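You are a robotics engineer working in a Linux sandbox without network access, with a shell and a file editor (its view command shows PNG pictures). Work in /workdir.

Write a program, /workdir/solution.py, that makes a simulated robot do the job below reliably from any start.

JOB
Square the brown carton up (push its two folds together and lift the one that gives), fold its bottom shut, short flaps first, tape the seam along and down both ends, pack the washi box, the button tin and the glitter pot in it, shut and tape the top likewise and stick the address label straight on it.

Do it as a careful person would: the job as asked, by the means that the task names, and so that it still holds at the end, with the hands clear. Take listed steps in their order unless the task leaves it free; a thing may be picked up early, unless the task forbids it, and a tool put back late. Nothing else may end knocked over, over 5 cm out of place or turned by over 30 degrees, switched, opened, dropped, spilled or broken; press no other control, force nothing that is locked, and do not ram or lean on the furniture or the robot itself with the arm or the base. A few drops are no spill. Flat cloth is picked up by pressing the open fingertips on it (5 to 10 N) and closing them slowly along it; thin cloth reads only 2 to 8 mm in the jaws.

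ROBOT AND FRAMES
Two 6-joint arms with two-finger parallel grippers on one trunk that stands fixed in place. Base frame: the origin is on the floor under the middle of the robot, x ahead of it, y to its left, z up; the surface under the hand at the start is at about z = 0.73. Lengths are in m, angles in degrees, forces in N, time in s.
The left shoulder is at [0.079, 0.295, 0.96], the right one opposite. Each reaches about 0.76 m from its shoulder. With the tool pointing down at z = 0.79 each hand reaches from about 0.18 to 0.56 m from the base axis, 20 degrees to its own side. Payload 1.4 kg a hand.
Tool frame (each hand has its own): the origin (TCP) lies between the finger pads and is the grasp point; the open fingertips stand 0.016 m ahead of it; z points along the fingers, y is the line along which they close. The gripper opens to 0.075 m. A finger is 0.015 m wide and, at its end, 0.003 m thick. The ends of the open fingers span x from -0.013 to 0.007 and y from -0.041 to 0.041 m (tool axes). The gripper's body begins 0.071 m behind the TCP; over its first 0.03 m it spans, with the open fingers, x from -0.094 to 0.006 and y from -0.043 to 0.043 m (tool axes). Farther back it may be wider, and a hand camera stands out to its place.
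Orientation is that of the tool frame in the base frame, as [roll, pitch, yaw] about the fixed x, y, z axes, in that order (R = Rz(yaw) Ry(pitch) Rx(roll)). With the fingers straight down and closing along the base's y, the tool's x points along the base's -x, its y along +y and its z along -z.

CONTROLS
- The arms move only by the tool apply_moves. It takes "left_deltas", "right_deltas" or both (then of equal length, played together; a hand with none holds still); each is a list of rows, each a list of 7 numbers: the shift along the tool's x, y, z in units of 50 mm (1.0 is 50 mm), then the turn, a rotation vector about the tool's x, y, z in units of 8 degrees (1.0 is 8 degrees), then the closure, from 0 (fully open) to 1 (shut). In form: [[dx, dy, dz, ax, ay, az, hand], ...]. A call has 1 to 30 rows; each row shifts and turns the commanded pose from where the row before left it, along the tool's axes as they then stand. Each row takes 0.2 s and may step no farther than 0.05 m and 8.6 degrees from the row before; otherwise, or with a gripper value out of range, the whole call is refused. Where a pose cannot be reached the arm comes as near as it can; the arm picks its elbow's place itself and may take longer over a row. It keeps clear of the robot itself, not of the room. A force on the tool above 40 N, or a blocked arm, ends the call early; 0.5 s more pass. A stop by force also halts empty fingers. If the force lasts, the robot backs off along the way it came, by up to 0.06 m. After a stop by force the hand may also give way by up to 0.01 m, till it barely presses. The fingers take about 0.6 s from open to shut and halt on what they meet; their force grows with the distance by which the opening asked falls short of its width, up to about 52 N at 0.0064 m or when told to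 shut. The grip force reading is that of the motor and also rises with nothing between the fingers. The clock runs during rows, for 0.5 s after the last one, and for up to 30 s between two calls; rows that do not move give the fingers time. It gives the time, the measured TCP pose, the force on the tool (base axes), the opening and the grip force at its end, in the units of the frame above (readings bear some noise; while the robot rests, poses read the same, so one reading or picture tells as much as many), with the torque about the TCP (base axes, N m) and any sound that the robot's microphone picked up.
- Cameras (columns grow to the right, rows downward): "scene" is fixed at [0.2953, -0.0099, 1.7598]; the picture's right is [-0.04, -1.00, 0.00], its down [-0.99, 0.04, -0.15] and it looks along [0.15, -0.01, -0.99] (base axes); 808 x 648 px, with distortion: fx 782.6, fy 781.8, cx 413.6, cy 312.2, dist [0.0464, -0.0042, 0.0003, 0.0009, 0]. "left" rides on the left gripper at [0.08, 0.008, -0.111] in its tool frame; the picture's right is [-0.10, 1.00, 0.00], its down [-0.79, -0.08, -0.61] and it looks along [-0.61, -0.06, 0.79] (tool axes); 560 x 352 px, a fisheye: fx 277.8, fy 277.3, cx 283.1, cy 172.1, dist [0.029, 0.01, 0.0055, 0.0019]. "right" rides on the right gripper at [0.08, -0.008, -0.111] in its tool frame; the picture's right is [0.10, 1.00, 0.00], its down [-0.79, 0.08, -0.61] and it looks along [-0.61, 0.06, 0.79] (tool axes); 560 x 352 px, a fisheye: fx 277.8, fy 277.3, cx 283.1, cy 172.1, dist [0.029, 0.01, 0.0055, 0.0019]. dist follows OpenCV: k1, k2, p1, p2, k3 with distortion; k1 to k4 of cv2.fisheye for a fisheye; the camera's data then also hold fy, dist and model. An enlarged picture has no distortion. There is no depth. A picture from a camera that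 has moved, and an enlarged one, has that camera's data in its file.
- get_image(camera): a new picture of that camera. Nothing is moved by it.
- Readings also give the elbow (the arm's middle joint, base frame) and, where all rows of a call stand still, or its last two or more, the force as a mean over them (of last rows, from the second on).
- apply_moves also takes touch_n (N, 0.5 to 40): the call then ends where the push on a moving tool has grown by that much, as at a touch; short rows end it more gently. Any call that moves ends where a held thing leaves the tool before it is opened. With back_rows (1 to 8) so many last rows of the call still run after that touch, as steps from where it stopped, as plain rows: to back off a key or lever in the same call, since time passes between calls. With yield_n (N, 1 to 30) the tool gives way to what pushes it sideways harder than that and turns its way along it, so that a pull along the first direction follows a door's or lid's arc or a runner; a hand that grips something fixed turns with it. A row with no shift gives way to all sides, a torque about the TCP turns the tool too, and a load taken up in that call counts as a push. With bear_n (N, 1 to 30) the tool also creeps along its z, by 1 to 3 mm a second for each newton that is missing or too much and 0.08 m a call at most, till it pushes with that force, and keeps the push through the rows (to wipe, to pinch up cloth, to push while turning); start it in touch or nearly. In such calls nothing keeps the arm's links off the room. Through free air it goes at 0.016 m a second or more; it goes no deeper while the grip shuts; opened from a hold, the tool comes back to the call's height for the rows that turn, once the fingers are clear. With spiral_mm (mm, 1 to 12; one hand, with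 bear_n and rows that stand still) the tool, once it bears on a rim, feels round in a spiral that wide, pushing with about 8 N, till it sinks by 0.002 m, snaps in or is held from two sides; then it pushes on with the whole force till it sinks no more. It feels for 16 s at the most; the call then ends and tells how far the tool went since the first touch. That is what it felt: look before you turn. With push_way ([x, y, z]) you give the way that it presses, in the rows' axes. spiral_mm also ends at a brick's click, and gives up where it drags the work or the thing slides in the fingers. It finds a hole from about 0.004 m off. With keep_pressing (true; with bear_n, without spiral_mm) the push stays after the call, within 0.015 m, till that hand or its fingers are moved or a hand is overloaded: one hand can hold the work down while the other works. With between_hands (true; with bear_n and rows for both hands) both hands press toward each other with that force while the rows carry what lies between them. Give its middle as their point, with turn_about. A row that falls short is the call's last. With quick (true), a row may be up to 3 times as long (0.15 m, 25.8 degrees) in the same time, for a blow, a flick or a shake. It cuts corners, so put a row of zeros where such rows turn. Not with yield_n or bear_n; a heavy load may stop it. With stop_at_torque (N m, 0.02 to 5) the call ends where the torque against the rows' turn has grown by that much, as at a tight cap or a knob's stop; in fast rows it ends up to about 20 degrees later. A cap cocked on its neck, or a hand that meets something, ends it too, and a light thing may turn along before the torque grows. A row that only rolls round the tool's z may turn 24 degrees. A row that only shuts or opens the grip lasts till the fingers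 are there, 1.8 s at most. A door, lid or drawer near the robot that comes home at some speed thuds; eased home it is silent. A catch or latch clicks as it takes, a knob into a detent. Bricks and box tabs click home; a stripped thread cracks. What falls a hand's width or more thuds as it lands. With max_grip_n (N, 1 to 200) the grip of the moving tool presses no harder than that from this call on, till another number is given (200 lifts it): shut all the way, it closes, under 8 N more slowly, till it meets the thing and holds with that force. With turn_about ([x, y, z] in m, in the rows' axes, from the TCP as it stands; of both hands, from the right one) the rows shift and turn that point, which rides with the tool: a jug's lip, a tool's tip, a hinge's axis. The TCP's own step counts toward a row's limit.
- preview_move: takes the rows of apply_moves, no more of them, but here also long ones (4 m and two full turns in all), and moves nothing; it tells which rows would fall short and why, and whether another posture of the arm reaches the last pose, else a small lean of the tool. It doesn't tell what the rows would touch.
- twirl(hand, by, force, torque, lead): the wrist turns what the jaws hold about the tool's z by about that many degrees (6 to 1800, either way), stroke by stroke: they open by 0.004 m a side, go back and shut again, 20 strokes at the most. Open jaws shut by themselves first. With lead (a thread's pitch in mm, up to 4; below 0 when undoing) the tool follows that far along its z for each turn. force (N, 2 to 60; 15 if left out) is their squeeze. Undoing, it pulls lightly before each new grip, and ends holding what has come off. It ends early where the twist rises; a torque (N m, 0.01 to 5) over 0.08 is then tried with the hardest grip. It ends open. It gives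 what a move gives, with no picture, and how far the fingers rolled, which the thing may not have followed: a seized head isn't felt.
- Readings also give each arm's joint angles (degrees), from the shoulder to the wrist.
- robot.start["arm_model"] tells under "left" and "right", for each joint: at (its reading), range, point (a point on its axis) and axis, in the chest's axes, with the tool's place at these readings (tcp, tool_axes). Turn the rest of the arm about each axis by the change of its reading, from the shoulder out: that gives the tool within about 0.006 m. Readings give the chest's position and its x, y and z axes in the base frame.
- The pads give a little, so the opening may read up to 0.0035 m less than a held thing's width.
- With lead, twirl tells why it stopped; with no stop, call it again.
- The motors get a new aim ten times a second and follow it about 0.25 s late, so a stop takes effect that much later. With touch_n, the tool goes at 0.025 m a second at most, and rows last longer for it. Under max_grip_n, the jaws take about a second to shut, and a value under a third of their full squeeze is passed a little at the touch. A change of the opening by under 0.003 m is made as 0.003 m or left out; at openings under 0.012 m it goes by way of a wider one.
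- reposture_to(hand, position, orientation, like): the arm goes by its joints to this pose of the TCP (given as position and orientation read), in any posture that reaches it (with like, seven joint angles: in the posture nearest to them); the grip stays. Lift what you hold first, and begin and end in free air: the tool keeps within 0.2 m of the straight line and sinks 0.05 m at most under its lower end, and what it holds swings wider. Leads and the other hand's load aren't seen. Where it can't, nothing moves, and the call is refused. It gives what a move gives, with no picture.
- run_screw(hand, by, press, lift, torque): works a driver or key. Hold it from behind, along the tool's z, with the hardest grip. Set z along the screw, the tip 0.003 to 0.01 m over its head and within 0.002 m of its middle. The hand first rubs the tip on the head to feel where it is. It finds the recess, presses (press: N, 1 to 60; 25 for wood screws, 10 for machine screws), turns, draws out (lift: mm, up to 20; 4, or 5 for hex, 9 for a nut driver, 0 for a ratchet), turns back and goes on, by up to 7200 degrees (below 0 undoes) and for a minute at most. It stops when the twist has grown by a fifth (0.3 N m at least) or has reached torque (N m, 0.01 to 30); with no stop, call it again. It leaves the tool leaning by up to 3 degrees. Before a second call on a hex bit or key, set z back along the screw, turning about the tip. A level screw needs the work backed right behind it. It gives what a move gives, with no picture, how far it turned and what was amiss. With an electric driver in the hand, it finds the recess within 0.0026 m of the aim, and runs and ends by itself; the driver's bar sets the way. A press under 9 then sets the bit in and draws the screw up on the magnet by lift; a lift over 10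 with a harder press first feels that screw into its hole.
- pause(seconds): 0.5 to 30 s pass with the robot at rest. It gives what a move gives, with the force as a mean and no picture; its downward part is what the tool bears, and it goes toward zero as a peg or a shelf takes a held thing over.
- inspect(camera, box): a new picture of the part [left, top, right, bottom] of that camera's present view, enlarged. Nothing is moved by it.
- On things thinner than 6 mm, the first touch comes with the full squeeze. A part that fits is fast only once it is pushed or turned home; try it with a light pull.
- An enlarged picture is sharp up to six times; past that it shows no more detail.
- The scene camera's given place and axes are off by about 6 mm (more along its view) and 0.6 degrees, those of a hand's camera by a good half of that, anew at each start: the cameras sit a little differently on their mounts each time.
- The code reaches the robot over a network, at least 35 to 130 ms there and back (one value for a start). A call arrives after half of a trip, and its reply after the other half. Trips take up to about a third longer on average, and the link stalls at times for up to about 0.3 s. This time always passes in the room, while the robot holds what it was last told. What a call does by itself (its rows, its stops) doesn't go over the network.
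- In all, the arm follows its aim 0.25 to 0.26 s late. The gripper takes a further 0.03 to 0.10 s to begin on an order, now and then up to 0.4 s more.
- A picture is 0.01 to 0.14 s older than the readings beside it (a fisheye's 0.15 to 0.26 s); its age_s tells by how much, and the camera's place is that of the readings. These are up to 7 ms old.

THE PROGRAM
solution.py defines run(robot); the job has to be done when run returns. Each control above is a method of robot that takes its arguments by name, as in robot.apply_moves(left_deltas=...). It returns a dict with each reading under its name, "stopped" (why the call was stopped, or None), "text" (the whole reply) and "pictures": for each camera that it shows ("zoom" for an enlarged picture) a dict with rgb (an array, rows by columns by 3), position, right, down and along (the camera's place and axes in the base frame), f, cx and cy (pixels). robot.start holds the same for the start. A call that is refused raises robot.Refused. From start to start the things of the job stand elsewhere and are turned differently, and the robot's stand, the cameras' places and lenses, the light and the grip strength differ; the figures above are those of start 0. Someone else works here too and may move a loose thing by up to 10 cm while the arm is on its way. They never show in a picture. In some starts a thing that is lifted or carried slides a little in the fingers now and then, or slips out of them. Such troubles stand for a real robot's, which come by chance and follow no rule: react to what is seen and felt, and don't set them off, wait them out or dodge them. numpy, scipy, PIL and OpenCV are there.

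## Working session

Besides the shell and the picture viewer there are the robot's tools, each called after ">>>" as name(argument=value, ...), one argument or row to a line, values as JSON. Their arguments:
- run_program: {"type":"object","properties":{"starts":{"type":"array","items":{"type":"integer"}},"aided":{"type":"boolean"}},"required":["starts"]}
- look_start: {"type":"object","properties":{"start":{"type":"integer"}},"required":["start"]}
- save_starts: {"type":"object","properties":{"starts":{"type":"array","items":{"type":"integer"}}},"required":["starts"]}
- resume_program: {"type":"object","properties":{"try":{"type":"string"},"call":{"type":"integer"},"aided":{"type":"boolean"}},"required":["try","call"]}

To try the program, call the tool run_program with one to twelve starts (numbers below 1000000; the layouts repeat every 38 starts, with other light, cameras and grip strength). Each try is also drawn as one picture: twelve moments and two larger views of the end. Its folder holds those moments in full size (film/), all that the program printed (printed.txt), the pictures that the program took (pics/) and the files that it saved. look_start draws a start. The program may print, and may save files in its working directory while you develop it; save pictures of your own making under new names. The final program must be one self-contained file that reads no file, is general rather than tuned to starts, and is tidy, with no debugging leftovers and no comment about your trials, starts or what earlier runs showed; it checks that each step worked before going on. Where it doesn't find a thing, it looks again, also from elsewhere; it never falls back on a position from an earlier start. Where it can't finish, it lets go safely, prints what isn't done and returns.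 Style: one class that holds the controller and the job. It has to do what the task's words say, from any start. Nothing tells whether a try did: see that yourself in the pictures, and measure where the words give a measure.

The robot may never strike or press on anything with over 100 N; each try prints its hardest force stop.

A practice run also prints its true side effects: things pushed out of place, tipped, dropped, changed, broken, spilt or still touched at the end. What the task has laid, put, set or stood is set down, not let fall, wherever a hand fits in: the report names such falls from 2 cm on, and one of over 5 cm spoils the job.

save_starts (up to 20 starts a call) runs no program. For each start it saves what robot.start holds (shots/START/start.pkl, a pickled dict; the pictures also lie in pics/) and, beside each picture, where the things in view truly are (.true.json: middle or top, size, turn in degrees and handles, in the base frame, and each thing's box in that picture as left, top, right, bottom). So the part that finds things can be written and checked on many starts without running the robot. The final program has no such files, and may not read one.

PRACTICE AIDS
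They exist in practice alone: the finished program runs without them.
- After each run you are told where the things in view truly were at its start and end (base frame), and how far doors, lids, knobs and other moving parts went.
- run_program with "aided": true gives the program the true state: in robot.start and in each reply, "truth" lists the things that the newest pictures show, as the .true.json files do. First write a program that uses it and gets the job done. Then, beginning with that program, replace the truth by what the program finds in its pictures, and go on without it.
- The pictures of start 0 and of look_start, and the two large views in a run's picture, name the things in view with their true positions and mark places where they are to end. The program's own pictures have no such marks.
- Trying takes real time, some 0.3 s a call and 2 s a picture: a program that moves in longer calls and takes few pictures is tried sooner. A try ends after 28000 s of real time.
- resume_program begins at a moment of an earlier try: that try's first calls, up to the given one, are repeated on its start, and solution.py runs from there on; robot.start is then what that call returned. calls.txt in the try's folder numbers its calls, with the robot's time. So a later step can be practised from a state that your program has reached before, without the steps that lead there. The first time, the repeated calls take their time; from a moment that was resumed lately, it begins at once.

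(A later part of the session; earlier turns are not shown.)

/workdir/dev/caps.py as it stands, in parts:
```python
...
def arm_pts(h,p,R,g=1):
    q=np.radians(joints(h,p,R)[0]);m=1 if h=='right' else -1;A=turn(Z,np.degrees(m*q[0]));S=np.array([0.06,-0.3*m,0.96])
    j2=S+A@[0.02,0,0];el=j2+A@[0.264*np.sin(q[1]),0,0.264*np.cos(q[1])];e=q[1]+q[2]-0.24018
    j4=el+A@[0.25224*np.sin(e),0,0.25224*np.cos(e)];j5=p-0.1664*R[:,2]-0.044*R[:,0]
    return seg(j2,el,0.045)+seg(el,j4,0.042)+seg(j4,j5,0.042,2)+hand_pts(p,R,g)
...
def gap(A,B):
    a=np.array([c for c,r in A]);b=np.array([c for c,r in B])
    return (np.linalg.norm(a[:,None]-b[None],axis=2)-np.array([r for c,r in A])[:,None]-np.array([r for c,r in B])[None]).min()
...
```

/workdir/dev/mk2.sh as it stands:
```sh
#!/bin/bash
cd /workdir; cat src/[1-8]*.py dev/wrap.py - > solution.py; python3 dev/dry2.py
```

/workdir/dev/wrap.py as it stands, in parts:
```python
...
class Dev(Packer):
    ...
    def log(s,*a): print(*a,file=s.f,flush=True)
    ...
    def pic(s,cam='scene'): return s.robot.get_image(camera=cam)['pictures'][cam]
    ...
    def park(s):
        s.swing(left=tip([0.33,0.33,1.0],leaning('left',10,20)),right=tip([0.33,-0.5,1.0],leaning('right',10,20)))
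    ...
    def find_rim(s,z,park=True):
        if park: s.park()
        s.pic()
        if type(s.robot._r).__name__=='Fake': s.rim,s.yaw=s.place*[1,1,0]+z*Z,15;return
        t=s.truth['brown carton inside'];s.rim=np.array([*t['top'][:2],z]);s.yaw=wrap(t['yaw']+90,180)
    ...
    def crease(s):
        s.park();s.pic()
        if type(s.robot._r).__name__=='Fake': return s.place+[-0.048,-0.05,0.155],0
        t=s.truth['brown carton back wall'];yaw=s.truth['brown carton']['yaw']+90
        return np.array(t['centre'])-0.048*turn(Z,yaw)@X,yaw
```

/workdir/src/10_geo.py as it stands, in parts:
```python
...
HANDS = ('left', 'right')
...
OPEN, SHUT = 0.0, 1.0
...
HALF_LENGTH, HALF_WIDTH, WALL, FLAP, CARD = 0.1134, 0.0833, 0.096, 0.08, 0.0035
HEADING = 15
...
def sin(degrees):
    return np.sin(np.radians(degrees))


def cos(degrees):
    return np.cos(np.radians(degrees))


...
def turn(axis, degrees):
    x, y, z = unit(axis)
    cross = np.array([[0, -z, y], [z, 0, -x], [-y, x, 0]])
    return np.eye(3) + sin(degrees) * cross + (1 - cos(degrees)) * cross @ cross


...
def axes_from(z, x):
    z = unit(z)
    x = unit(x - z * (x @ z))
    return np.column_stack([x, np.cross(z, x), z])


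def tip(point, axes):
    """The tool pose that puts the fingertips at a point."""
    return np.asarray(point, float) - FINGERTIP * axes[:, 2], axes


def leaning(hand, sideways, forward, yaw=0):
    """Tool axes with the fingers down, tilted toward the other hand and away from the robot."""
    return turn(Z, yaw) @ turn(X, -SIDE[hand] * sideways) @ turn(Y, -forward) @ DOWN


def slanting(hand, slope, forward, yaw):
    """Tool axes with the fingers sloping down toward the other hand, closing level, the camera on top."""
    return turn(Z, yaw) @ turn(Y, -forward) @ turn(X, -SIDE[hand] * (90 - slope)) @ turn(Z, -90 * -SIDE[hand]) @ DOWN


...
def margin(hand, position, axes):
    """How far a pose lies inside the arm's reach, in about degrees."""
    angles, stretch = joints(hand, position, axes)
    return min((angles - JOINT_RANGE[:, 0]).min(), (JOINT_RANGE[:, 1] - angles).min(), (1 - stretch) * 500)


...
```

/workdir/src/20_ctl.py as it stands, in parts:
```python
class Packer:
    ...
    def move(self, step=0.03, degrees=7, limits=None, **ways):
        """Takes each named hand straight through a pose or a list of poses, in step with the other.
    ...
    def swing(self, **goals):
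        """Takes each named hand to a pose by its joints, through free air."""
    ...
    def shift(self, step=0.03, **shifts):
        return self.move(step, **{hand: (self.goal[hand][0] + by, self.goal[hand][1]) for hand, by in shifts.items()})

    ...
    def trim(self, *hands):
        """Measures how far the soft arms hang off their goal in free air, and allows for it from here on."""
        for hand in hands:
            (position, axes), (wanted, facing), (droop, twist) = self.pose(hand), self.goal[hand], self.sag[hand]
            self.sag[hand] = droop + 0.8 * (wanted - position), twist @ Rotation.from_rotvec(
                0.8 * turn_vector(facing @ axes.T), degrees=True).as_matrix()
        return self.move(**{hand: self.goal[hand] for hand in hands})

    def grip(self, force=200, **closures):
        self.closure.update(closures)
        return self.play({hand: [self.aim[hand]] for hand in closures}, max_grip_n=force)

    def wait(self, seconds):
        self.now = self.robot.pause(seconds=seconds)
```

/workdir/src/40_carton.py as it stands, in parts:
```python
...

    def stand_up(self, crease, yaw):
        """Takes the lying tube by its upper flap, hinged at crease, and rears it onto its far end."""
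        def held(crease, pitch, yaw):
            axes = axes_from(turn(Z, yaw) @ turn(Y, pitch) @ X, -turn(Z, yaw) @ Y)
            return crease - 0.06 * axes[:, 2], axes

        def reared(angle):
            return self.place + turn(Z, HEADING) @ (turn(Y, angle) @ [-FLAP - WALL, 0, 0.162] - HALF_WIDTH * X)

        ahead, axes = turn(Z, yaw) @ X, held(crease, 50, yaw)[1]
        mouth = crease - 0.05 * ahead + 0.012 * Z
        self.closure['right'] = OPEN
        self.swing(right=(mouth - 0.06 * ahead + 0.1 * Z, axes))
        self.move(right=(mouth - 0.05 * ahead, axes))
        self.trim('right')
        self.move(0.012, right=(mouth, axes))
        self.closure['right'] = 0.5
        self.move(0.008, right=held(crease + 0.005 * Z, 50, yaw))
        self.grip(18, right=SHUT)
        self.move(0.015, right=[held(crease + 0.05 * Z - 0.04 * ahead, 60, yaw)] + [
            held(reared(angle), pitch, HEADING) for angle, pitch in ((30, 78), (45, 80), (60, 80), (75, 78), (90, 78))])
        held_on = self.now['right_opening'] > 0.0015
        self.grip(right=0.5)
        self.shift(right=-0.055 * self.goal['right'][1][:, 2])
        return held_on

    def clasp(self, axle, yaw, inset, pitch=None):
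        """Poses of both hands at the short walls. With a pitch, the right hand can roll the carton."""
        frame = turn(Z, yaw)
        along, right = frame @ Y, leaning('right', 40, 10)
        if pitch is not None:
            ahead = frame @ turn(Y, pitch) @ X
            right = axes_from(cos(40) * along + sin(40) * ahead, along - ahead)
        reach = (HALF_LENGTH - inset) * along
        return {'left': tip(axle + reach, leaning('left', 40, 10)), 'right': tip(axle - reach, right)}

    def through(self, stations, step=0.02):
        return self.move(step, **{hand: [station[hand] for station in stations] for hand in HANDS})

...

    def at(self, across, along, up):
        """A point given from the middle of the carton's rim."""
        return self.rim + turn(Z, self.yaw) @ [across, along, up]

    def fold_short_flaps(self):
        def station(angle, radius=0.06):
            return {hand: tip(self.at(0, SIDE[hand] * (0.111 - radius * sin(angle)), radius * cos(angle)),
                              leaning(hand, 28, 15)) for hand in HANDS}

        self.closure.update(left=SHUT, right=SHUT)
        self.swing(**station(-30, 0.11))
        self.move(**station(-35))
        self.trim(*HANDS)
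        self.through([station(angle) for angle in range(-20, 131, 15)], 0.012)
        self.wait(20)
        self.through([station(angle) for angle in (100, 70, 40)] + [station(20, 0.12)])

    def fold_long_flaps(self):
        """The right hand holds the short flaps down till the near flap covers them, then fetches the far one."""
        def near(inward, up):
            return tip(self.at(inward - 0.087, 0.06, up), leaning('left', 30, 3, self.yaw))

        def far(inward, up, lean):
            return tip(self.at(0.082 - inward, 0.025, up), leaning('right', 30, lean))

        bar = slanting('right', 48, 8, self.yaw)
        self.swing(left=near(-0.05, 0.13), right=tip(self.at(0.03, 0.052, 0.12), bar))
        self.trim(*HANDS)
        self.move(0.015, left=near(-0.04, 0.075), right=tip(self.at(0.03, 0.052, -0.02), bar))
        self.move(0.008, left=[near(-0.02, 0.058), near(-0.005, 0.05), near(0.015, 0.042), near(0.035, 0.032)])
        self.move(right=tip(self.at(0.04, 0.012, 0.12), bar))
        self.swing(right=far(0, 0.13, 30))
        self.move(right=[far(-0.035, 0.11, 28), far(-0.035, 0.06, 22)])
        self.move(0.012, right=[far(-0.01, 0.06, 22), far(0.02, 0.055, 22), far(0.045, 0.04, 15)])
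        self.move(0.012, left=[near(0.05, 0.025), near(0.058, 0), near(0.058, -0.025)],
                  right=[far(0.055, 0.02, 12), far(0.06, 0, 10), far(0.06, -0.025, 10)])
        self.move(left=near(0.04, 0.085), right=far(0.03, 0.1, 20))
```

>>> resume_program(
  try="052_start22",
  call=61,
  aided=true,
)

```text
start 22: the program ran to its end; ended at 164 s after 22 calls; force stops 0; side effects: none; picture: runs/053_start22/film.png
truly, at the start (base frame, m): brown carton middle [0.484, -0.094, 0.732], turned -91.0 degrees; washi box middle [0.57, 0.227, 0.75], turned -108.0 degrees; brown carton inside top [0.442, -0.094, 0.813], turned -91.0 degrees; button tin middle [0.664, 0.248, 0.752], turned -95.0 degrees; glitter pot middle [0.641, 0.162, 0.761], turned -105.0 degrees; address label middle [0.765, 0.175, 0.811], turned -105.0 degrees; brown carton left bottom flap middle [0.4, -0.063, 0.738], turned to 0.0 degrees (shut 90.0, open 0.0); brown carton front bottom flap middle [0.395, -0.093, 0.732], turned to 0.0 degrees (shut 90.0, open 0.0); brown carton back bottom flap middle [0.393, -0.253, 0.741], turned to 0.0 degrees (shut 90.0, open 0.0); brown carton left wall middle [0.485, -0.064, 0.738], turned to 2.0 degrees (shut 90.0, open 0.0); brown carton back wall middle [0.482, -0.254, 0.741], turned to 178.0 degrees (shut 90.0, open 0.0); brown carton left top flap middle [0.57, -0.065, 0.738], turned to 0.0 degrees (shut 90.0, open 0.0); brown carton front top flap middle [0.573, -0.095, 0.732], turned to 0.0 degrees (shut 90.0, open 0.0); brown carton back top flap middle [0.571, -0.255, 0.741], turned to 0.0 degrees (shut 90.0, open 0.0)
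truly, at the end (base frame, m): brown carton middle [0.357, -0.083, 0.859], turned -75.0 degrees; washi box middle [0.57, 0.227, 0.75], turned -108.0 degrees; brown carton inside top [0.436, -0.062, 0.901], turned -75.0 degrees; button tin middle [0.664, 0.248, 0.752], turned -95.0 degrees; glitter pot middle [0.641, 0.162, 0.761], turned -105.0 degrees; address label middle [0.765, 0.175, 0.811], turned -105.0 degrees; red tape gun middle [0.469, -0.6, 0.759], turned 22.0 degrees; brown carton left bottom flap middle [0.414, 0.019, 0.937], turned to 35.1 degrees (shut 90.0, open 0.0); brown carton left wall middle [0.409, 0.042, 0.859], turned to 86.9 degrees (shut 90.0, open 0.0); brown carton right bottom flap middle [0.465, -0.174, 0.944], turned to 1.4 degrees (shut 90.0, open 0.0); brown carton left top flap middle [0.409, 0.042, 0.774], turned to 0.0 degrees (shut 90.0, open 0.0); brown carton right wall middle [0.466, -0.175, 0.859], turned to 86.9 degrees (shut 90.0, open 0.0); brown carton front bottom flap middle [0.357, -0.083, 0.948], turned to 0.1 degrees (shut 90.0, open 0.0); brown carton right top flap middle [0.466, -0.175, 0.774], turned to 0.0 degrees (shut 90.0, open 0.0); brown carton back bottom flap middle [0.517, -0.05, 0.948], turned to 1.0 degrees (shut 90.0, open 0.0)
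truly, parts that move: brown carton left bottom flap turns from 90 (shut) to 0 (open) degrees: 0 at the start, 0 to 57 on the way, 35.1 at the end; brown carton front bottom flap turns from 90 (shut) to 0 (open) degrees: 0 at the start, -3.7 to 0.8 on the way, 0.1 at the end; brown carton back bottom flap turns from 90 (shut) to 0 (open) degrees: 0 at the start, -6.2 to 16.9 on the way, 1 at the end; brown carton left wall turns from 90 (shut) to 0 (open) degrees: 2 at the start, 2 to 135 on the way, 86.9 at the end; brown carton back wall turns from 90 (shut) to 0 (open) degrees: 178 at the start, 45 to 178 on the way, 93.1 at the end; brown carton left top flap turns from 90 (shut) to 0 (open) degrees: 0 at the start, 0 to 0 on the way, 0 at the end; brown carton front top flap turns from 90 (shut) to 0 (open) degrees: 0 at the start, 0 to 9.8 on the way, 1.8 at the end; brown carton back top flap turns from 90 (shut) to 0 (open) degrees: 0 at the start, -0.1 to 12.7 on the way, -0.1 at the end
```

```bash
cd /workdir; dev/lg 200 | grep -v "plant\|catch_\|park"
```

```text
runs/053_start22
 wall 93 B [0,0,1,0] T [0,0,0,0] [0.421,-0.125,0.813] -89.0 0
 63 get_image scene
 64 107 stand_up:sw r [315 -132 990] e [-3 1 -4] [0 2 0] F [1 3 1] o 75 m 41 
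 65 109 stand_up:mo r [324 -134 892] e [-4 -2 -3] [0 1 -1] F [-1 1 2] o 75 m 39 
 66 110 stand_up:tr r [329 -132 894] e [0 0 -1] [0 0 0] F [1 2 0] o 75 m 39 
 67 111 stand_up:mo r [379 -133 895] e [1 -2 0] [0 0 -1] F [-3 -2 0] o 75 m 45 
 68 113 stand_up:mo r [394 -130 932] e [4 1 -1] [1 -1 0] F [-1 1 -2] o 38 m 52 
 wall 91 B [0,0,1,-1] T [0,0,1,0] [0.421,-0.125,0.813] -91.0 8
 69 115 stand_up:gr r [394 -130 935] e [5 1 1] [1 -1 0] F [-2 0 0] o 13 m 52 
 wall 91 B [0,0,1,-6] T [0,0,5,0] [0.421,-0.125,0.813] -90.0 10
 70 122 stand_up:mo r [509 -135 969] e [2 -3 20] [0 -4 0] F [-4 0 9] o 3 m 17 
 wall 81 B [0,0,1,15] T [0,0,5,3] [0.44,-0.127,0.901] -74.0 90
 71 123 stand_up:mo r [523 -131 966] e [16 1 17] [1 -5 0] F [-4 0 14] o 3 m 17 
 wall 81 B [0,0,1,17] T [0,0,5,13] [0.456,-0.123,0.9] -74.0 91
 72 124 stand_up:gr r [511 -132 952] e [4 0 3] [0 -1 0] F [-7 -3 -3] o 37 m 17 
 wall 81 B [0,0,1,2] T [0,0,5,0] [0.433,-0.129,0.901] -74.0 90
 73 125 stand_up:sh r [506 -133 1005] e [10 2 2] [1 -2 0] F [-7 -2 -2] o 37 m 3 
True
 wall 81 B [0,0,1,2] T [0,0,1,0] [0.433,-0.129,0.901] -74.0 90
 75 get_image scene
 76 131 fold_shor:sw l [383 36 1001] e [-4 6 -1] [1 0 -1] F [-4 2 -1] o 0 m 36 
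 76 131 fold_shor:sw r [475 -293 1000] e [-3 -5 -3] [-1 -1 1] F [-7 1 -3] o 0 m 10 
 77 132 fold_shor:mo l [385 13 956] e [-8 3 0] [1 1 -1] F [1 1 2] o 0 m 46 
 77 132 fold_shor:mo r [464 -272 952] e [-9 -3 -4] [0 2 0] F [6 -2 1] o 0 m 24 
 78 132 fold_shor:tr l [393 10 955] e [0 0 -1] [0 0 0] F [-4 2 0] o 0 m 47 
 78 132 fold_shor:tr r [477 -269 957] e [4 0 1] [0 -1 0] F [-1 -1 1] o 0 m 25 
 79 137 through:mo l [437 -91 901] e [22 -24 32] [-8 -4 2] F [1 0 20] o 0 m 60 
 79 137 through:mo r [456 -191 872] e [5 0 3] [0 -1 -1] F [0 0 2] o 0 m 53 
 wall 85 B [54,1,-4,1] T [0,0,5,0] [0.436,-0.059,0.902] -77.0 90
 80 pause 20
 81 160 through:mo l [424 -68 1024] e [10 -6 4] [-2 -2 1] F [-5 4 -3] o 0 m 26 
 81 160 through:mo r [463 -197 1022] e [11 0 2] [0 -3 -1] F [-5 0 -2] o 0 m 19 
 wall 87 B [35,1,0,1] T [0,0,2,0] [0.436,-0.062,0.901] -75.0 90
 83 get_image scene
```

```bash
cd /workdir; python3 - <<'E'
s=open('src/40_carton.py').read()
a=s.index("    def stand_up(");b=s.index("    def clasp(")
s=s[:a]+'''    def stand_up(self, crease, yaw):
        """Takes the lying tube by its upper flap, hinged at crease, and rears it onto its far end."""
        def held(crease, pitch, yaw=0):
            axes = axes_from(turn(Z, yaw) @ turn(Y, pitch) @ X, -turn(Z, yaw) @ Y)
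            return crease - 0.05 * axes[:, 2], axes

        def reared(angle):
            return self.place - HALF_WIDTH * X + turn(Y, angle) @ [-FLAP - WALL - 0.004, 0, 0.16]

        ahead, axes = turn(Z, yaw) @ X, held(crease, 28, yaw)[1]
        mouth = crease - 0.047 * ahead + 0.01 * Z
        self.closure['right'] = OPEN
        self.swing(right=(mouth - 0.07 * ahead + 0.1 * Z, axes))
        self.move(right=(mouth - 0.07 * ahead + 0.005 * Z, axes))
        self.trim('right')
        self.move(0.012, right=(mouth, axes))
        self.grip(20, right=SHUT)
        self.move(0.015, right=[held(crease + 0.05 * Z - 0.03 * ahead, 42, yaw)] + [
            held(reared(angle), pitch) for angle, pitch in ((30, 55), (45, 68), (60, 80), (75, 82), (90, 82))])
        held_on = self.now['right_opening'] > 0.0015
        self.grip(right=0.5)
        self.shift(right=-0.065 * self.goal['right'][1][:, 2])
        return held_on

'''+s[b:]
s=s.replace('''    def fold_short_flaps(self):
''','''    def spread_long_flaps(self):
        """Bends the long flaps a little outward, so that the short ones pass between them."""
        def station(across, up):
            return {'left': tip(self.at(-across, 0, up), leaning('left', 30, 0, self.yaw)),
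                    'right': tip(self.at(across, 0, up), leaning('right', 30, 25, self.yaw))}

        self.closure.update(left=SHUT, right=SHUT)
        self.swing(left=tip(self.at(-0.055, 0.08, 0.12), leaning('left', 30, 0)),
                   right=tip(self.at(0.04, -0.08, 0.12), leaning('right', 30, 25)))
        self.through([station(0.05, 0.11), station(0.05, 0.06)])
        self.through([station(0.1, 0.06), station(0.05, 0.06), station(0.05, 0.11)], 0.012)

    def fold_short_flaps(self):
''')
open('src/40_carton.py','w').write(s)
E
dev/mk2.sh <<'E' 2>&1 | tail -20
def run(robot):
    b=Dev(robot,52,61)
    b.log(b.stand_up(*b.crease()))
    b.find_rim(0.907)
    b.spread_long_flaps()
    b.fold_short_flaps();b.park();b.pic()
E
cat > tmp/a.py <<'E'
exec(open('/workdir/dev/caps.py').read())
c=np.array([0.44,-0.15,0.907])
for a in(0.05,0.1):
    L=tip(c+[-a,0,0.06],leaning('left',30,0));R=tip(c+[a,0,0.06],leaning('right',30,25))
    print(gap(arm_pts('left',*L),arm_pts('right',*R)),margin('left',*L),margin('right',*R))
E
python3 tmp/a.py
```

```text
eased call 10 right 8 [ 25.  55.  14. 104.  93. -65.] 1.02
eased call 13 left 6 [46. 58. 14. 81. 76. 64.] 1.03
eased call 14 left 6 [46. 58. 14. 81. 76. 64.] 1.03
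dry ok 20 calls 46 s
0.015083847379009266 -9.08041961086914 48.007787612868704
0.037412633276854124 22.664064376350435 42.39050290170984
```

```bash
cd /workdir; sed -i "s/tip(self.at(-across, 0, up), leaning('left', 30, 0, self.yaw))/tip(self.at(-across, 0.03, up), leaning('left', 38, 0, self.yaw))/; s/tip(self.at(across, 0, up), leaning('right', 30, 25, self.yaw))/tip(self.at(across, 0.03, up), leaning('right', 30, 25, self.yaw))/; s/self.at(-0.055, 0.08, 0.12), leaning('left', 30, 0)/self.at(-0.055, 0.11, 0.12), leaning('left', 38, 0)/" src/40_carton.py
dev/mk2.sh <<'E' 2>&1 | tail -20
def run(robot):
    b=Dev(robot,52,61)
    b.log(b.stand_up(*b.crease()))
    b.find_rim(0.907)
    b.spread_long_flaps()
    b.fold_short_flaps();b.park();b.pic()
E
```

```text
eased call 10 right 8 [ 25.  55.  14. 104.  93. -65.] 1.02
dry ok 20 calls 46 s
```

>>> resume_program(
  try="052_start22",
  call=61,
  aided=true,
)

```text
start 22: the program ran to its end; ended at 173 s after 24 calls; force stops 0; side effects: none; picture: runs/054_start22/film.png
truly, at the start (base frame, m): brown carton middle [0.484, -0.094, 0.732], turned -91.0 degrees; washi box middle [0.57, 0.227, 0.75], turned -108.0 degrees; brown carton inside top [0.442, -0.094, 0.813], turned -91.0 degrees; button tin middle [0.664, 0.248, 0.752], turned -95.0 degrees; glitter pot middle [0.641, 0.162, 0.761], turned -105.0 degrees; address label middle [0.765, 0.175, 0.811], turned -105.0 degrees; brown carton left bottom flap middle [0.4, -0.063, 0.738], turned to 0.0 degrees (shut 90.0, open 0.0); brown carton front bottom flap middle [0.395, -0.093, 0.732], turned to 0.0 degrees (shut 90.0, open 0.0); brown carton back bottom flap middle [0.393, -0.253, 0.741], turned to 0.0 degrees (shut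 90.0, open 0.0); brown carton left wall middle [0.485, -0.064, 0.738], turned to 2.0 degrees (shut 90.0, open 0.0); brown carton back wall middle [0.482, -0.254, 0.741], turned to 178.0 degrees (shut 90.0, open 0.0); brown carton left top flap middle [0.57, -0.065, 0.738], turned to 0.0 degrees (shut 90.0, open 0.0); brown carton front top flap middle [0.573, -0.095, 0.732], turned to 0.0 degrees (shut 90.0, open 0.0); brown carton back top flap middle [0.571, -0.255, 0.741], turned to 0.0 degrees (shut 90.0, open 0.0)
truly, at the end (base frame, m): brown carton middle [0.353, -0.139, 0.859], turned -89.0 degrees; washi box middle [0.57, 0.227, 0.75], turned -108.0 degrees; brown carton inside top [0.435, -0.137, 0.901], turned -89.0 degrees; button tin middle [0.664, 0.248, 0.752], turned -95.0 degrees; glitter pot middle [0.641, 0.162, 0.761], turned -105.0 degrees; address label middle [0.765, 0.175, 0.811], turned -105.0 degrees; red tape gun middle [0.469, -0.6, 0.759], turned 22.0 degrees; brown carton right wall middle [0.438, -0.252, 0.859], turned to 87.6 degrees (shut 90.0, open 0.0); brown carton right bottom flap middle [0.438, -0.213, 0.916], turned to 71.5 degrees (shut 90.0, open 0.0); brown carton right top flap middle [0.437, -0.252, 0.774], turned to 0.0 degrees (shut 90.0, open 0.0); brown carton front bottom flap middle [0.352, -0.139, 0.948], turned to -1.5 degrees (shut 90.0, open 0.0); brown carton left wall middle [0.433, -0.028, 0.859], turned to 87.6 degrees (shut 90.0, open 0.0); brown carton back bottom flap middle [0.519, -0.141, 0.948], turned to -2.9 degrees (shut 90.0, open 0.0); brown carton left bottom flap middle [0.432, -0.068, 0.912], turned to 78.1 degrees (shut 90.0, open 0.0); brown carton back wall middle [0.517, -0.141, 0.859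], turned to 92.4 degrees (shut 90.0, open 0.0); brown carton front top flap middle [0.353, -0.139, 0.77], turned to 0.2 degrees (shut 90.0, open 0.0)
truly, parts that move: brown carton left bottom flap turns from 90 (shut) to 0 (open) degrees: 0 at the start, 0 to 129.1 on the way, 78.1 at the end; brown carton front bottom flap turns from 90 (shut) to 0 (open) degrees: 0 at the start, -1.5 to 0.8 on the way, -1.5 at the end; brown carton back bottom flap turns from 90 (shut) to 0 (open) degrees: 0 at the start, -15.6 to 5.6 on the way, -2.9 at the end; brown carton left wall turns from 90 (shut) to 0 (open) degrees: 2 at the start, 2 to 135 on the way, 87.6 at the end; brown carton back wall turns from 90 (shut) to 0 (open) degrees: 178 at the start, 45 to 178 on the way, 92.4 at the end; brown carton left top flap turns from 90 (shut) to 0 (open) degrees: 0 at the start, 0 to 0 on the way, 0 at the end; brown carton front top flap turns from 90 (shut) to 0 (open) degrees: 0 at the start, 0 to 2.6 on the way, 0.2 at the end; brown carton back top flap turns from 90 (shut) to 0 (open) degrees: 0 at the start, 0 to 0.8 on the way, 0.8 at the end
```

```bash
cd /workdir; dev/lg 200 | grep -v "plant\|catch_\|park"
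```

```text
runs/054_start22
 wall 93 B [0,0,1,0] T [0,0,0,0] [0.421,-0.125,0.813] -89.0 0
 63 get_image scene
 64 108 stand_up:sw r [314 -133 992] e [-1 0 -6] [0 2 0] F [0 3 1] o 75 m 35 
 65 109 stand_up:mo r [312 -136 898] e [-3 -3 -5] [-1 1 0] F [0 0 3] o 75 m 23 
 66 110 stand_up:tr r [315 -129 901] e [0 3 -1] [1 0 0] F [0 2 0] o 75 m 23 
 67 111 stand_up:mo r [386 -133 898] e [0 -1 0] [1 -1 -1] F [-2 -2 1] o 75 m 27 
 68 116 stand_up:gr r [392 -128 910] e [7 3 12] [2 -3 -1] F [-1 -1 3] o 6 m 27 
 wall 93 B [0,0,1,-16] T [0,0,3,0] [0.421,-0.125,0.813] -90.0 3
 69 123 stand_up:mo r [483 -149 969] e [-29 1 26] [1 -1 -1] F [-6 -3 -3] o 3 m 8 
 wall 86 B [0,0,1,-2] T [0,0,3,0] [0.408,-0.138,0.913] -90.0 80
 70 124 stand_up:mo r [513 -150 948] e [1 0 4] [1 -1 -1] F [-7 -2 -4] o 3 m 7 
 wall 86 B [0,0,1,6] T [0,0,3,0] [0.435,-0.138,0.903] -90.0 88
 71 125 stand_up:gr r [513 -150 948] e [1 0 5] [0 -1 -1] F [-1 0 0] o 37 m 7 
 wall 86 B [0,0,1,0] T [0,0,3,0] [0.436,-0.138,0.901] -90.0 90
 72 126 stand_up:sh r [506 -145 1006] e [3 5 -2] [1 0 1] F [0 1 -2] o 37 m 7 
True
 wall 86 B [0,0,1,0] T [0,0,1,0] [0.436,-0.138,0.901] -90.0 90
 74 get_image scene
 75 132 spread_lo:sw l [383 -30 1027] e [2 -2 0] [0 -1 0] F [-6 3 -3] o 0 m 22 
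 75 132 spread_lo:sw r [474 -220 1025] e [-2 -2 -2] [-1 0 0] F [-6 1 -3] o 0 m 31 
 76 135 through:mo l [380 -107 963] e [-6 1 -4] [1 1 -1] F [7 -4 1] o 0 m 34 
 76 135 through:mo r [482 -108 965] e [-4 0 -2] [0 1 1] F [0 0 2] o 0 m 50 
 77 138 through:mo l [388 -109 1019] e [2 -1 2] [0 -1 0] F [-7 4 -3] o 0 m 17 
 77 138 through:mo r [488 -107 1015] e [2 1 -2] [0 -1 1] F [-3 -2 -2] o 0 m 39 
 wall 86 B [0,0,-1,-3] T [0,0,1,0] [0.433,-0.14,0.901] -88.0 90
 78 140 fold_shor:sw l [432 27 1000] e [-4 -1 -2] [0 1 0] F [5 -3 2] o 0 m 31 
 78 140 fold_shor:sw r [439 -305 998] e [3 -1 -4] [-1 0 -1] F [-4 2 -2] o 0 m 13 
 79 141 fold_shor:mo l [429 9 956] e [-7 1 0] [0 1 -1] F [1 1 1] o 0 m 41 
 79 141 fold_shor:mo r [429 -283 953] e [-7 0 -4] [0 2 1] F [5 -2 2] o 0 m 26 
 80 142 fold_shor:tr l [437 7 955] e [1 -1 -1] [0 0 0] F [-5 2 -2] o 0 m 42 
 80 142 fold_shor:tr r [439 -284 954] e [3 -1 -2] [0 -1 0] F [2 -1 0] o 0 m 27 
 81 147 through:mo l [442 -80 873] e [6 -7 5] [-2 -1 1] F [3 -4 4] o 0 m 57 
 81 147 through:mo r [440 -197 875] e [4 6 7] [2 -1 -1] F [-1 2 4] o 0 m 54 
 wall 88 B [129,118,-2,-3] T [0,0,1,0] [0.434,-0.137,0.901] -89.0 90
 82 pause 20
 83 170 through:mo l [445 -74 1025] e [9 -6 5] [-1 -2 1] F [-6 4 -4] o 0 m 14 
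 83 170 through:mo r [444 -209 1022] e [8 -1 2] [0 -2 -1] F [-4 1 -3] o 0 m 20 
 wall 88 B [78,72,-2,-3] T [0,0,1,1] [0.435,-0.137,0.901] -89.0 90
 wall 88 B [78,72,-2,-3] T [0,0,0,1] [0.435,-0.137,0.901] -89.0 90
 85 get_image scene
```

```bash
cd /workdir; python3 - <<'E'
s=open('src/40_carton.py').read()
s=s.replace("station(0.1, 0.06)","station(0.112, 0.06)").replace("        self.wait(20)\n","        self.wait(5)\n")
s=s.replace('''    def at(self, across''','''    def slide(self, height):
        """Takes the standing carton between the fingertips and turns it to the heading for taping."""
        middle, place = self.rim * [1, 1, 0] + height * Z, self.place * [1, 1, 0] + height * Z
        self.closure.update(left=SHUT, right=SHUT)
        self.swing(**self.clasp(self.rim + 0.09 * Z, self.yaw, -0.05))
        self.move(**self.clasp(middle, self.yaw, -0.03))
        self.trim(*HANDS)
        self.move(0.012, **self.clasp(middle, self.yaw, 0.008))
        self.through([self.clasp((middle + place) / 2, (self.yaw + HEADING) / 2, 0.008), self.clasp(place, HEADING, 0.008),
                      self.clasp(place, HEADING, -0.03)], 0.01)
        self.move(**self.clasp(place * [1, 1, 0] + (self.rim[2] + 0.09) * Z, HEADING, -0.05))

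    def at(self, across''')
open('src/40_carton.py','w').write(s)
E
dev/mk2.sh <<'E' 2>&1 | tail -20
def run(robot):
    b=Dev(robot,54,83)
    b.fold_long_flaps();b.pic();b.slide(0.87);b.find_rim(0.911)
E
```

```text
dry ok 17 calls 33 s
```

>>> resume_program(
  try="054_start22",
  call=83,
  aided=true,
)

```text
start 22: the program ran to its end; ended at 203 s after 19 calls; force stops 0; side effects: none; picture: runs/055_start22/film.png
truly, at the start (base frame, m): brown carton middle [0.484, -0.094, 0.732], turned -91.0 degrees; washi box middle [0.57, 0.227, 0.75], turned -108.0 degrees; brown carton inside top [0.442, -0.094, 0.813], turned -91.0 degrees; button tin middle [0.664, 0.248, 0.752], turned -95.0 degrees; glitter pot middle [0.641, 0.162, 0.761], turned -105.0 degrees; address label middle [0.765, 0.175, 0.811], turned -105.0 degrees; brown carton left bottom flap middle [0.4, -0.063, 0.738], turned to 0.0 degrees (shut 90.0, open 0.0); brown carton front bottom flap middle [0.395, -0.093, 0.732], turned to 0.0 degrees (shut 90.0, open 0.0); brown carton back bottom flap middle [0.393, -0.253, 0.741], turned to 0.0 degrees (shut 90.0, open 0.0); brown carton left wall middle [0.485, -0.064, 0.738], turned to 2.0 degrees (shut 90.0, open 0.0); brown carton back wall middle [0.482, -0.254, 0.741], turned to 178.0 degrees (shut 90.0, open 0.0); brown carton left top flap middle [0.57, -0.065, 0.738], turned to 0.0 degrees (shut 90.0, open 0.0); brown carton front top flap middle [0.573, -0.095, 0.732], turned to 0.0 degrees (shut 90.0, open 0.0); brown carton back top flap middle [0.571, -0.255, 0.741], turned to 0.0 degrees (shut 90.0, open 0.0)
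truly, at the end (base frame, m): brown carton middle [0.316, -0.149, 0.854], turned -94.0 degrees; washi box middle [0.57, 0.227, 0.75], turned -108.0 degrees; brown carton inside top [0.396, -0.154, 0.899], turned -94.0 degrees; button tin middle [0.664, 0.248, 0.752], turned -95.0 degrees; glitter pot middle [0.641, 0.162, 0.761], turned -105.0 degrees; address label middle [0.765, 0.175, 0.811], turned -105.0 degrees; brown carton right wall middle [0.39, -0.263, 0.856], turned to 91.8 degrees (shut 90.0, open 0.0); brown carton right bottom flap middle [0.39, -0.223, 0.902], turned to 88.5 degrees (shut 90.0, open 0.0); red tape gun middle [0.469, -0.6, 0.759], turned 22.0 degrees; brown carton right top flap middle [0.393, -0.263, 0.772], turned to 0.1 degrees (shut 90.0, open 0.0); brown carton front bottom flap middle [0.342, -0.151, 0.932], turned to 44.8 degrees (shut 90.0, open 0.0); brown carton back bottom flap middle [0.472, -0.154, 0.948], turned to 7.0 degrees (shut 90.0, open 0.0); brown carton left wall middle [0.405, -0.04, 0.857], turned to 91.8 degrees (shut 90.0, open 0.0); brown carton back wall middle [0.479, -0.155, 0.859], turned to 88.2 degrees (shut 90.0, open 0.0); brown carton front top flap middle [0.319, -0.149, 0.765], turned to 0.8 degrees (shut 90.0, open 0.0); brown carton left bottom flap middle [0.402, -0.081, 0.905], turned to 84.8 degrees (shut 90.0, open 0.0)
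truly, parts that move: brown carton left bottom flap turns from 90 (shut) to 0 (open) degrees: 0 at the start, 0 to 129.1 on the way, 84.8 at the end; brown carton front bottom flap turns from 90 (shut) to 0 (open) degrees: 0 at the start, -1.5 to 90.3 on the way, 44.8 at the end; brown carton back bottom flap turns from 90 (shut) to 0 (open) degrees: 0 at the start, -15.6 to 22 on the way, 7 at the end; brown carton left wall turns from 90 (shut) to 0 (open) degrees: 2 at the start, 2 to 135 on the way, 91.8 at the end; brown carton back wall turns from 90 (shut) to 0 (open) degrees: 178 at the start, 45 to 178 on the way, 88.2 at the end; brown carton left top flap turns from 90 (shut) to 0 (open) degrees: 0 at the start, -0.1 to 0 on the way, -0.1 at the end; brown carton front top flap turns from 90 (shut) to 0 (open) degrees: 0 at the start, -0.7 to 5.9 on the way, 0.8 at the end; brown carton back top flap turns from 90 (shut) to 0 (open) degrees: 0 at the start, -3.4 to 5.2 on the way, -0.4 at the end
```

```bash
cd /workdir; dev/lg 200 | grep -v "plant\|catch_\|park"
```

```text
runs/055_start22
 84 173 fold_long:sw l [299 -75 1034] e [0 3 -3] [1 0 0] F [6 -4 3] o 0 m 23 
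 84 173 fold_long:sw r [464 -89 1024] e [-2 -3 -3] [-1 -1 1] F [0 -2 2] o 0 m 17 
 wall 88 B [78,72,-2,-3] T [0,0,0,1] [0.435,-0.137,0.901] -89.0 90
 85 174 fold_long:tr l [298 -78 1036] e [-1 0 -1] [0 0 0] F [-2 1 -2] o 0 m 23 
 85 174 fold_long:tr r [468 -86 1026] e [2 0 -1] [0 0 -1] F [-5 0 -2] o 0 m 15 
 86 176 fold_long:mo l [308 -78 985] e [-1 0 3] [0 0 0] F [1 0 2] o 0 m 35 
 86 176 fold_long:mo r [468 -84 895] e [2 2 8] [1 1 -1] F [-1 0 6] o 0 m 15 
 wall 88 B [100,116,-2,-2] T [0,0,0,3] [0.438,-0.137,0.901] -89.0 90
 87 179 fold_long:mo l [380 -84 948] e [-4 -6 9] [-2 0 0] F [-6 4 2] o 0 m 35 
 wall 89 B [101,116,42,-2] T [0,0,-1,5] [0.442,-0.141,0.901] -89.0 90
 88 181 fold_long:mo r [484 -126 1026] e [8 0 -1] [0 0 -2] F [-3 2 -1] o 0 m 20 
 wall 89 B [87,86,42,-2] T [0,0,-1,5] [0.442,-0.141,0.901] -89.0 90
 89 184 fold_long:sw r [515 -112 1031] e [-3 1 -6] [1 2 -1] F [0 0 -2] o 0 m 39 
 90 185 fold_long:mo r [555 -113 966] e [2 0 -1] [0 0 -1] F [-1 -1 1] o 0 m 35 
 91 188 fold_long:mo r [497 -114 955] e [24 -1 8] [0 -6 -2] F [-1 -2 3] o 0 m 39 
 wall 90 B [86,87,44,22] T [0,0,2,0] [0.424,-0.142,0.901] -97.0 90
 92 190 fold_long:mo l [384 -85 909] e [-23 -7 27] [-4 4 -3] F [-11 9 24] o 0 m 43 
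 92 190 fold_long:mo r [504 -105 905] e [46 8 23] [4 -10 -3] F [12 -4 16] o 0 m 46 
 wall 92 B [90,90,90,19] T [0,0,6,-3] [0.413,-0.142,0.901] -99.0 90
 93 192 fold_long:mo l [389 -84 994] e [0 -6 2] [-2 -1 -1] F [-1 0 -2] o 0 m 21 
 93 192 fold_long:mo r [490 -111 1004] e [2 2 -3] [0 -1 1] F [1 -1 -1] o 0 m 32 
 wall 92 B [85,88,45,8] T [0,0,1,-1] [0.4,-0.125,0.901] -113.0 90
 94 get_image scene
 95 193 slide:sw l [432 26 992] e [-4 1 -5] [1 1 1] F [6 -2 1] o 0 m 38 
 95 193 slide:sw r [438 -303 992] e [2 -2 -5] [-2 0 -1] F [-6 2 -3] o 0 m 3 
 96 195 slide:mo l [430 7 870] e [-6 2 0] [1 1 -1] F [0 1 2] o 0 m 58 
 96 195 slide:mo r [432 -281 870] e [-4 0 0] [0 1 0] F [0 0 1] o 0 m 34 
 97 196 slide:tr l [437 4 871] e [1 -2 1] [0 -1 0] F [0 1 2] o 0 m 58 
 97 196 slide:tr r [438 -283 868] e [2 -2 -2] [-1 -1 0] F [-1 1 1] o 0 m 35 
 98 197 slide:mo l [441 -24 866] e [5 8 -4] [2 -2 1] F [-4 10 3] o 0 m 60 
 98 197 slide:mo r [439 -256 860] e [3 -12 -10] [-3 -1 0] F [4 -9 0] o 0 m 41 
 wall 92 B [85,88,45,7] T [0,0,1,0] [0.399,-0.13,0.901] -112.0 90
 99 199 through:mo l [406 -11 864] e [3 1 -6] [1 0 1] F [4 -2 -1] o 0 m 60 
 99 199 through:mo r [482 -292 868] e [5 -3 -2] [-1 -1 -1] F [-6 3 1] o 0 m 29 
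 wall 92 B [85,88,45,7] T [0,0,1,0] [0.396,-0.154,0.899] -94.0 88
100 201 slide:mo l [406 3 994] e [9 -5 -3] [-1 -2 1] F [0 0 -2] o 0 m 45 
100 201 slide:mo r [486 -311 994] e [4 -3 -3] [-1 -1 0] F [-4 2 -2] o 0 m 5 
102 get_image scene
```

```bash
cd /workdir; python3 - <<'E'
s=open('src/40_carton.py').read()
a=s.index("        self.swing(right=far(0, 0.13, 30))")
s=s[:a]+'''        self.swing(right=far(0, 0.13, 30))
        self.move(right=[far(-0.035, 0.11, 28), far(-0.03, 0.02, 12), far(-0.012, 0.012, 10)])
        self.move(0.01, left=[near(0.048, 0.022), near(0.056, 0.006), (*near(0.058, -0.004), -8 * Z)])
        self.move(0.012, right=[far(-0.025, 0.04, 20), far(-0.015, 0.06, 22), far(0.02, 0.055, 22), far(0.045, 0.037, 15),
                                far(0.055, 0.018, 12), (*far(0.058, -0.004, 10), -8 * Z)])
        self.wait(8)
        self.move(left=(*near(0.04, 0.085), 0 * Z), right=(*far(0.03, 0.1, 20), 0 * Z))
'''
s=s.replace("self.at(0.082 - inward, 0.025, up)","self.at(0.084 - inward, 0.035, up)")
open('src/40_carton.py','w').write(s)
E
dev/mk2.sh <<'E' 2>&1 | tail -20
def run(robot):
    b=Dev(robot,54,83)
    b.fold_long_flaps();b.pic();b.slide(0.87);b.find_rim(0.911)
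E
```

```text
dry ok 17 calls 35 s
```

>>> resume_program(
  try="054_start22",
  call=83,
  aided=true,
)

```text
start 22: the program ran to its end; ended at 213 s after 20 calls; force stops 0; side effects: none; picture: runs/056_start22/film.png
truly, at the start (base frame, m): brown carton middle [0.484, -0.094, 0.732], turned -91.0 degrees; washi box middle [0.57, 0.227, 0.75], turned -108.0 degrees; brown carton inside top [0.442, -0.094, 0.813], turned -91.0 degrees; button tin middle [0.664, 0.248, 0.752], turned -95.0 degrees; glitter pot middle [0.641, 0.162, 0.761], turned -105.0 degrees; address label middle [0.765, 0.175, 0.811], turned -105.0 degrees; brown carton left bottom flap middle [0.4, -0.063, 0.738], turned to 0.0 degrees (shut 90.0, open 0.0); brown carton front bottom flap middle [0.395, -0.093, 0.732], turned to 0.0 degrees (shut 90.0, open 0.0); brown carton back bottom flap middle [0.393, -0.253, 0.741], turned to 0.0 degrees (shut 90.0, open 0.0); brown carton left wall middle [0.485, -0.064, 0.738], turned to 2.0 degrees (shut 90.0, open 0.0); brown carton back wall middle [0.482, -0.254, 0.741], turned to 178.0 degrees (shut 90.0, open 0.0); brown carton left top flap middle [0.57, -0.065, 0.738], turned to 0.0 degrees (shut 90.0, open 0.0); brown carton front top flap middle [0.573, -0.095, 0.732], turned to 0.0 degrees (shut 90.0, open 0.0); brown carton back top flap middle [0.571, -0.255, 0.741], turned to 0.0 degrees (shut 90.0, open 0.0)
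truly, at the end (base frame, m): brown carton middle [0.389, -0.157, 0.859], turned -82.0 degrees; washi box middle [0.57, 0.227, 0.75], turned -108.0 degrees; brown carton inside top [0.47, -0.146, 0.901], turned -82.0 degrees; button tin middle [0.664, 0.248, 0.752], turned -95.0 degrees; glitter pot middle [0.641, 0.162, 0.761], turned -105.0 degrees; address label middle [0.765, 0.175, 0.811], turned -105.0 degrees; red tape gun middle [0.469, -0.6, 0.759], turned 22.0 degrees; brown carton right wall middle [0.485, -0.256, 0.859], turned to 90.8 degrees (shut 90.0, open 0.0); brown carton right bottom flap middle [0.479, -0.216, 0.906], turned to 86.6 degrees (shut 90.0, open 0.0); brown carton front bottom flap middle [0.411, -0.154, 0.941], turned to 32.4 degrees (shut 90.0, open 0.0); brown carton right top flap middle [0.485, -0.256, 0.774], turned to 0.0 degrees (shut 90.0, open 0.0); brown carton left wall middle [0.455, -0.034, 0.859], turned to 90.8 degrees (shut 90.0, open 0.0); brown carton back bottom flap middle [0.519, -0.137, 0.932], turned to 51.6 degrees (shut 90.0, open 0.0); brown carton front top flap middle [0.389, -0.157, 0.77], turned to -0.1 degrees (shut 90.0, open 0.0); brown carton left bottom flap middle [0.461, -0.074, 0.905], turned to 87.9 degrees (shut 90.0, open 0.0)
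truly, parts that move: brown carton left bottom flap turns from 90 (shut) to 0 (open) degrees: 0 at the start, 0 to 100.3 on the way, 87.9 at the end; brown carton front bottom flap turns from 90 (shut) to 0 (open) degrees: 0 at the start, -1.5 to 58.9 on the way, 32.4 at the end; brown carton back bottom flap turns from 90 (shut) to 0 (open) degrees: 0 at the start, -2.9 to 90.3 on the way, 51.6 at the end; brown carton left wall turns from 90 (shut) to 0 (open) degrees: 2 at the start, 2 to 90.8 on the way, 90.8 at the end; brown carton back wall turns from 90 (shut) to 0 (open) degrees: 178 at the start, 89.2 to 178 on the way, 89.2 at the end; brown carton left top flap turns from 90 (shut) to 0 (open) degrees: 0 at the start, 0 to 0 on the way, 0 at the end; brown carton front top flap turns from 90 (shut) to 0 (open) degrees: 0 at the start, -9.6 to 0.2 on the way, -0.1 at the end; brown carton back top flap turns from 90 (shut) to 0 (open) degrees: 0 at the start, 0 to 5.4 on the way, 1.3 at the end
```

```bash
cd /workdir; dev/lg 28 | grep -v "plant\|catch_\|park"
```

```text
runs/056_start22
 90 186 fold_long:mo r [538 -103 915] e [6 0 -4] [-1 0 -1] F [10 0 2] o 0 m 24 
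 wall 89 B [87,86,42,5] T [0,0,0,2] [0.438,-0.142,0.901] -91.0 90
 91 188 fold_long:mo l [380 -85 918] e [-27 -7 15] [-3 6 -2] F [-6 0 18] o 0 m 38 
 wall 90 B [88,88,58,10] T [0,0,-6,4] [0.45,-0.141,0.901] -94.0 90
 92 191 fold_long:mo r [479 -103 906] e [17 0 3] [0 -4 -1] F [0 -3 13] o 0 m 42 
 wall 90 B [90,90,59,90] T [0,0,-9,4] [0.453,-0.141,0.901] -94.0 90
 93 pause 8
 94 201 fold_long:mo l [395 -81 994] e [6 -3 2] [-1 -1 0] F [-2 3 -2] o 0 m 21 
 94 201 fold_long:mo r [494 -102 1003] e [4 1 -4] [0 -1 1] F [0 -1 -1] o 0 m 32 
 wall 89 B [87,88,33,52] T [0,0,-1,1] [0.46,-0.137,0.901] -101.0 90
 95 get_image scene
 96 203 slide:sw l [434 27 993] e [-2 1 -4] [1 1 1] F [6 -2 2] o 0 m 38 
 96 203 slide:sw r [439 -305 992] e [3 -4 -5] [-2 0 -1] F [-6 3 -2] o 0 m 3 
 97 205 slide:mo l [430 8 871] e [-6 3 1] [0 1 -1] F [0 1 1] o 0 m 58 
 97 205 slide:mo r [432 -283 869] e [-4 -1 -1] [-1 1 0] F [-1 -1 2] o 0 m 34 
 98 206 slide:tr l [437 5 870] e [1 -1 0] [0 0 0] F [-4 2 0] o 0 m 58 
 98 206 slide:tr r [438 -282 868] e [2 -1 -2] [0 0 0] F [-4 0 1] o 0 m 35 
 99 207 slide:mo l [440 -28 866] e [4 5 -4] [1 -1 0] F [-6 9 2] o 0 m 60 
 99 207 slide:mo r [440 -251 863] e [4 -8 -7] [-2 -1 0] F [4 -8 1] o 0 m 41 
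 wall 91 B [88,87,32,52] T [0,0,-1,1] [0.466,-0.143,0.901] -98.0 90
100 209 through:mo l [407 -11 864] e [4 0 -6] [1 0 1] F [5 -2 -1] o 0 m 60 
100 209 through:mo r [483 -289 867] e [6 0 -3] [0 -1 -1] F [-6 3 -1] o 0 m 29 
 wall 91 B [88,87,32,52] T [0,0,0,1] [0.47,-0.146,0.901] -82.0 90
101 211 slide:mo l [408 2 993] e [11 -5 -4] [0 -2 1] F [0 -1 -2] o 0 m 45 
101 211 slide:mo r [489 -311 991] e [7 -3 -6] [0 -1 0] F [-2 1 -1] o 0 m 5 
103 get_image scene
```

```bash
cd /workdir; python3 - <<'E'
s=open('src/40_carton.py').read()
a=s.index("    def fold_long_flaps(")
s=s[:a]+'''    def fold_long_flaps(self):
        """The right hand holds the short flaps down till the near flap covers them, then fetches the far one."""
        def near(angle, radius=0.064):
            return tip(self.at(radius * sin(angle) - 0.083, 0.06, radius * cos(angle)), leaning('left', 32, 25, self.yaw))

        def far(angle, radius=0.06):
            lean = np.interp(angle, [0, 90], [24, 10])
            return tip(self.at(0.083 - radius * sin(angle), 0.02, radius * cos(angle)), leaning('right', 30, lean))

        bar = slanting('right', 48, 8, self.yaw)
        self.swing(left=near(-20, 0.13), right=tip(self.at(0.03, 0.052, 0.12), bar))
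        self.trim(*HANDS)
        self.move(0.015, left=near(-35, 0.075), right=tip(self.at(0.03, 0.052, -0.02), bar))
        self.move(0.01, left=[near(angle) for angle in (-10, 10, 30, 48)])
        self.move(right=tip(self.at(0.04, 0.012, 0.12), bar))
        self.swing(right=far(0, 0.13))
        self.move(right=[far(-18, 0.12), far(-32, 0.07)])
        self.move(0.01, left=[near(65), near(80, 0.06), (*near(93, 0.056), -8 * Z)])
        self.move(0.012, right=[far(angle) for angle in (-10, 10, 30, 50, 70)] + [(*far(93, 0.056), -8 * Z)])
        self.wait(8)
        self.move(left=(*near(25, 0.1), 0 * Z), right=(*far(20, 0.11), 0 * Z))
'''
open('src/40_carton.py','w').write(s)
E
dev/mk2.sh <<'E' 2>&1 | tail -20
def run(robot):
    b=Dev(robot,54,83)
    b.fold_long_flaps();b.find_rim(0.911);b.slide(0.87);b.find_rim(0.911)
E
```

```text
dry ok 18 calls 37 s
```

>>> resume_program(
  try="054_start22",
  call=83,
  aided=true,
)

```text
start 22: the program ran to its end; ended at 219 s after 21 calls; force stops 0; side effects: none; picture: runs/057_start22/film.png
truly, at the start (base frame, m): brown carton middle [0.484, -0.094, 0.732], turned -91.0 degrees; washi box middle [0.57, 0.227, 0.75], turned -108.0 degrees; brown carton inside top [0.442, -0.094, 0.813], turned -91.0 degrees; button tin middle [0.664, 0.248, 0.752], turned -95.0 degrees; glitter pot middle [0.641, 0.162, 0.761], turned -105.0 degrees; address label middle [0.765, 0.175, 0.811], turned -105.0 degrees; brown carton left bottom flap middle [0.4, -0.063, 0.738], turned to 0.0 degrees (shut 90.0, open 0.0); brown carton front bottom flap middle [0.395, -0.093, 0.732], turned to 0.0 degrees (shut 90.0, open 0.0); brown carton back bottom flap middle [0.393, -0.253, 0.741], turned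 to 0.0 degrees (shut 90.0, open 0.0); brown carton left wall middle [0.485, -0.064, 0.738], turned to 2.0 degrees (shut 90.0, open 0.0); brown carton back wall middle [0.482, -0.254, 0.741], turned to 178.0 degrees (shut 90.0, open 0.0); brown carton left top flap middle [0.57, -0.065, 0.738], turned to 0.0 degrees (shut 90.0, open 0.0); brown carton front top flap middle [0.573, -0.095, 0.732], turned to 0.0 degrees (shut 90.0, open 0.0); brown carton back top flap middle [0.571, -0.255, 0.741], turned to 0.0 degrees (shut 90.0, open 0.0)
truly, at the end (base frame, m): brown carton middle [0.362, -0.168, 0.859], turned -74.0 degrees; washi box middle [0.57, 0.227, 0.75], turned -108.0 degrees; brown carton inside top [0.441, -0.146, 0.901], turned -74.0 degrees; button tin middle [0.664, 0.248, 0.752], turned -95.0 degrees; glitter pot middle [0.641, 0.162, 0.761], turned -105.0 degrees; address label middle [0.765, 0.175, 0.811], turned -105.0 degrees; red tape gun middle [0.469, -0.6, 0.759], turned 22.0 degrees; brown carton right wall middle [0.472, -0.256, 0.859], turned to 87.7 degrees (shut 90.0, open 0.0); brown carton right bottom flap middle [0.463, -0.219, 0.916], turned to 71.4 degrees (shut 90.0, open 0.0); brown carton front bottom flap middle [0.363, -0.167, 0.948], turned to 1.2 degrees (shut 90.0, open 0.0); brown carton right top flap middle [0.472, -0.256, 0.774], turned to 0.0 degrees (shut 90.0, open 0.0); brown carton front top flap middle [0.362, -0.168, 0.77], turned to -0.2 degrees (shut 90.0, open 0.0); brown carton left wall middle [0.412, -0.041, 0.859], turned to 87.7 degrees (shut 90.0, open 0.0); brown carton back bottom flap middle [0.523, -0.129, 0.948], turned to -2.0 degrees (shut 90.0, open 0.0); brown carton left bottom flap middle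 [0.421, -0.079, 0.912], turned to 77.9 degrees (shut 90.0, open 0.0); brown carton back wall middle [0.521, -0.13, 0.859], turned to 92.3 degrees (shut 90.0, open 0.0)
truly, parts that move: brown carton left bottom flap turns from 90 (shut) to 0 (open) degrees: 0 at the start, 0 to 101.9 on the way, 77.9 at the end; brown carton front bottom flap turns from 90 (shut) to 0 (open) degrees: 0 at the start, -1.5 to 9.3 on the way, 1.2 at the end; brown carton back bottom flap turns from 90 (shut) to 0 (open) degrees: 0 at the start, -2.9 to 0 on the way, -2 at the end; brown carton left wall turns from 90 (shut) to 0 (open) degrees: 2 at the start, 2 to 92.3 on the way, 87.7 at the end; brown carton back wall turns from 90 (shut) to 0 (open) degrees: 178 at the start, 87.7 to 178 on the way, 92.3 at the end; brown carton left top flap turns from 90 (shut) to 0 (open) degrees: 0 at the start, 0 to 0 on the way, 0 at the end; brown carton front top flap turns from 90 (shut) to 0 (open) degrees: 0 at the start, -0.8 to 0.2 on the way, -0.2 at the end; brown carton back top flap turns from 90 (shut) to 0 (open) degrees: 0 at the start, 0 to 2.7 on the way, 1.8 at the end
```

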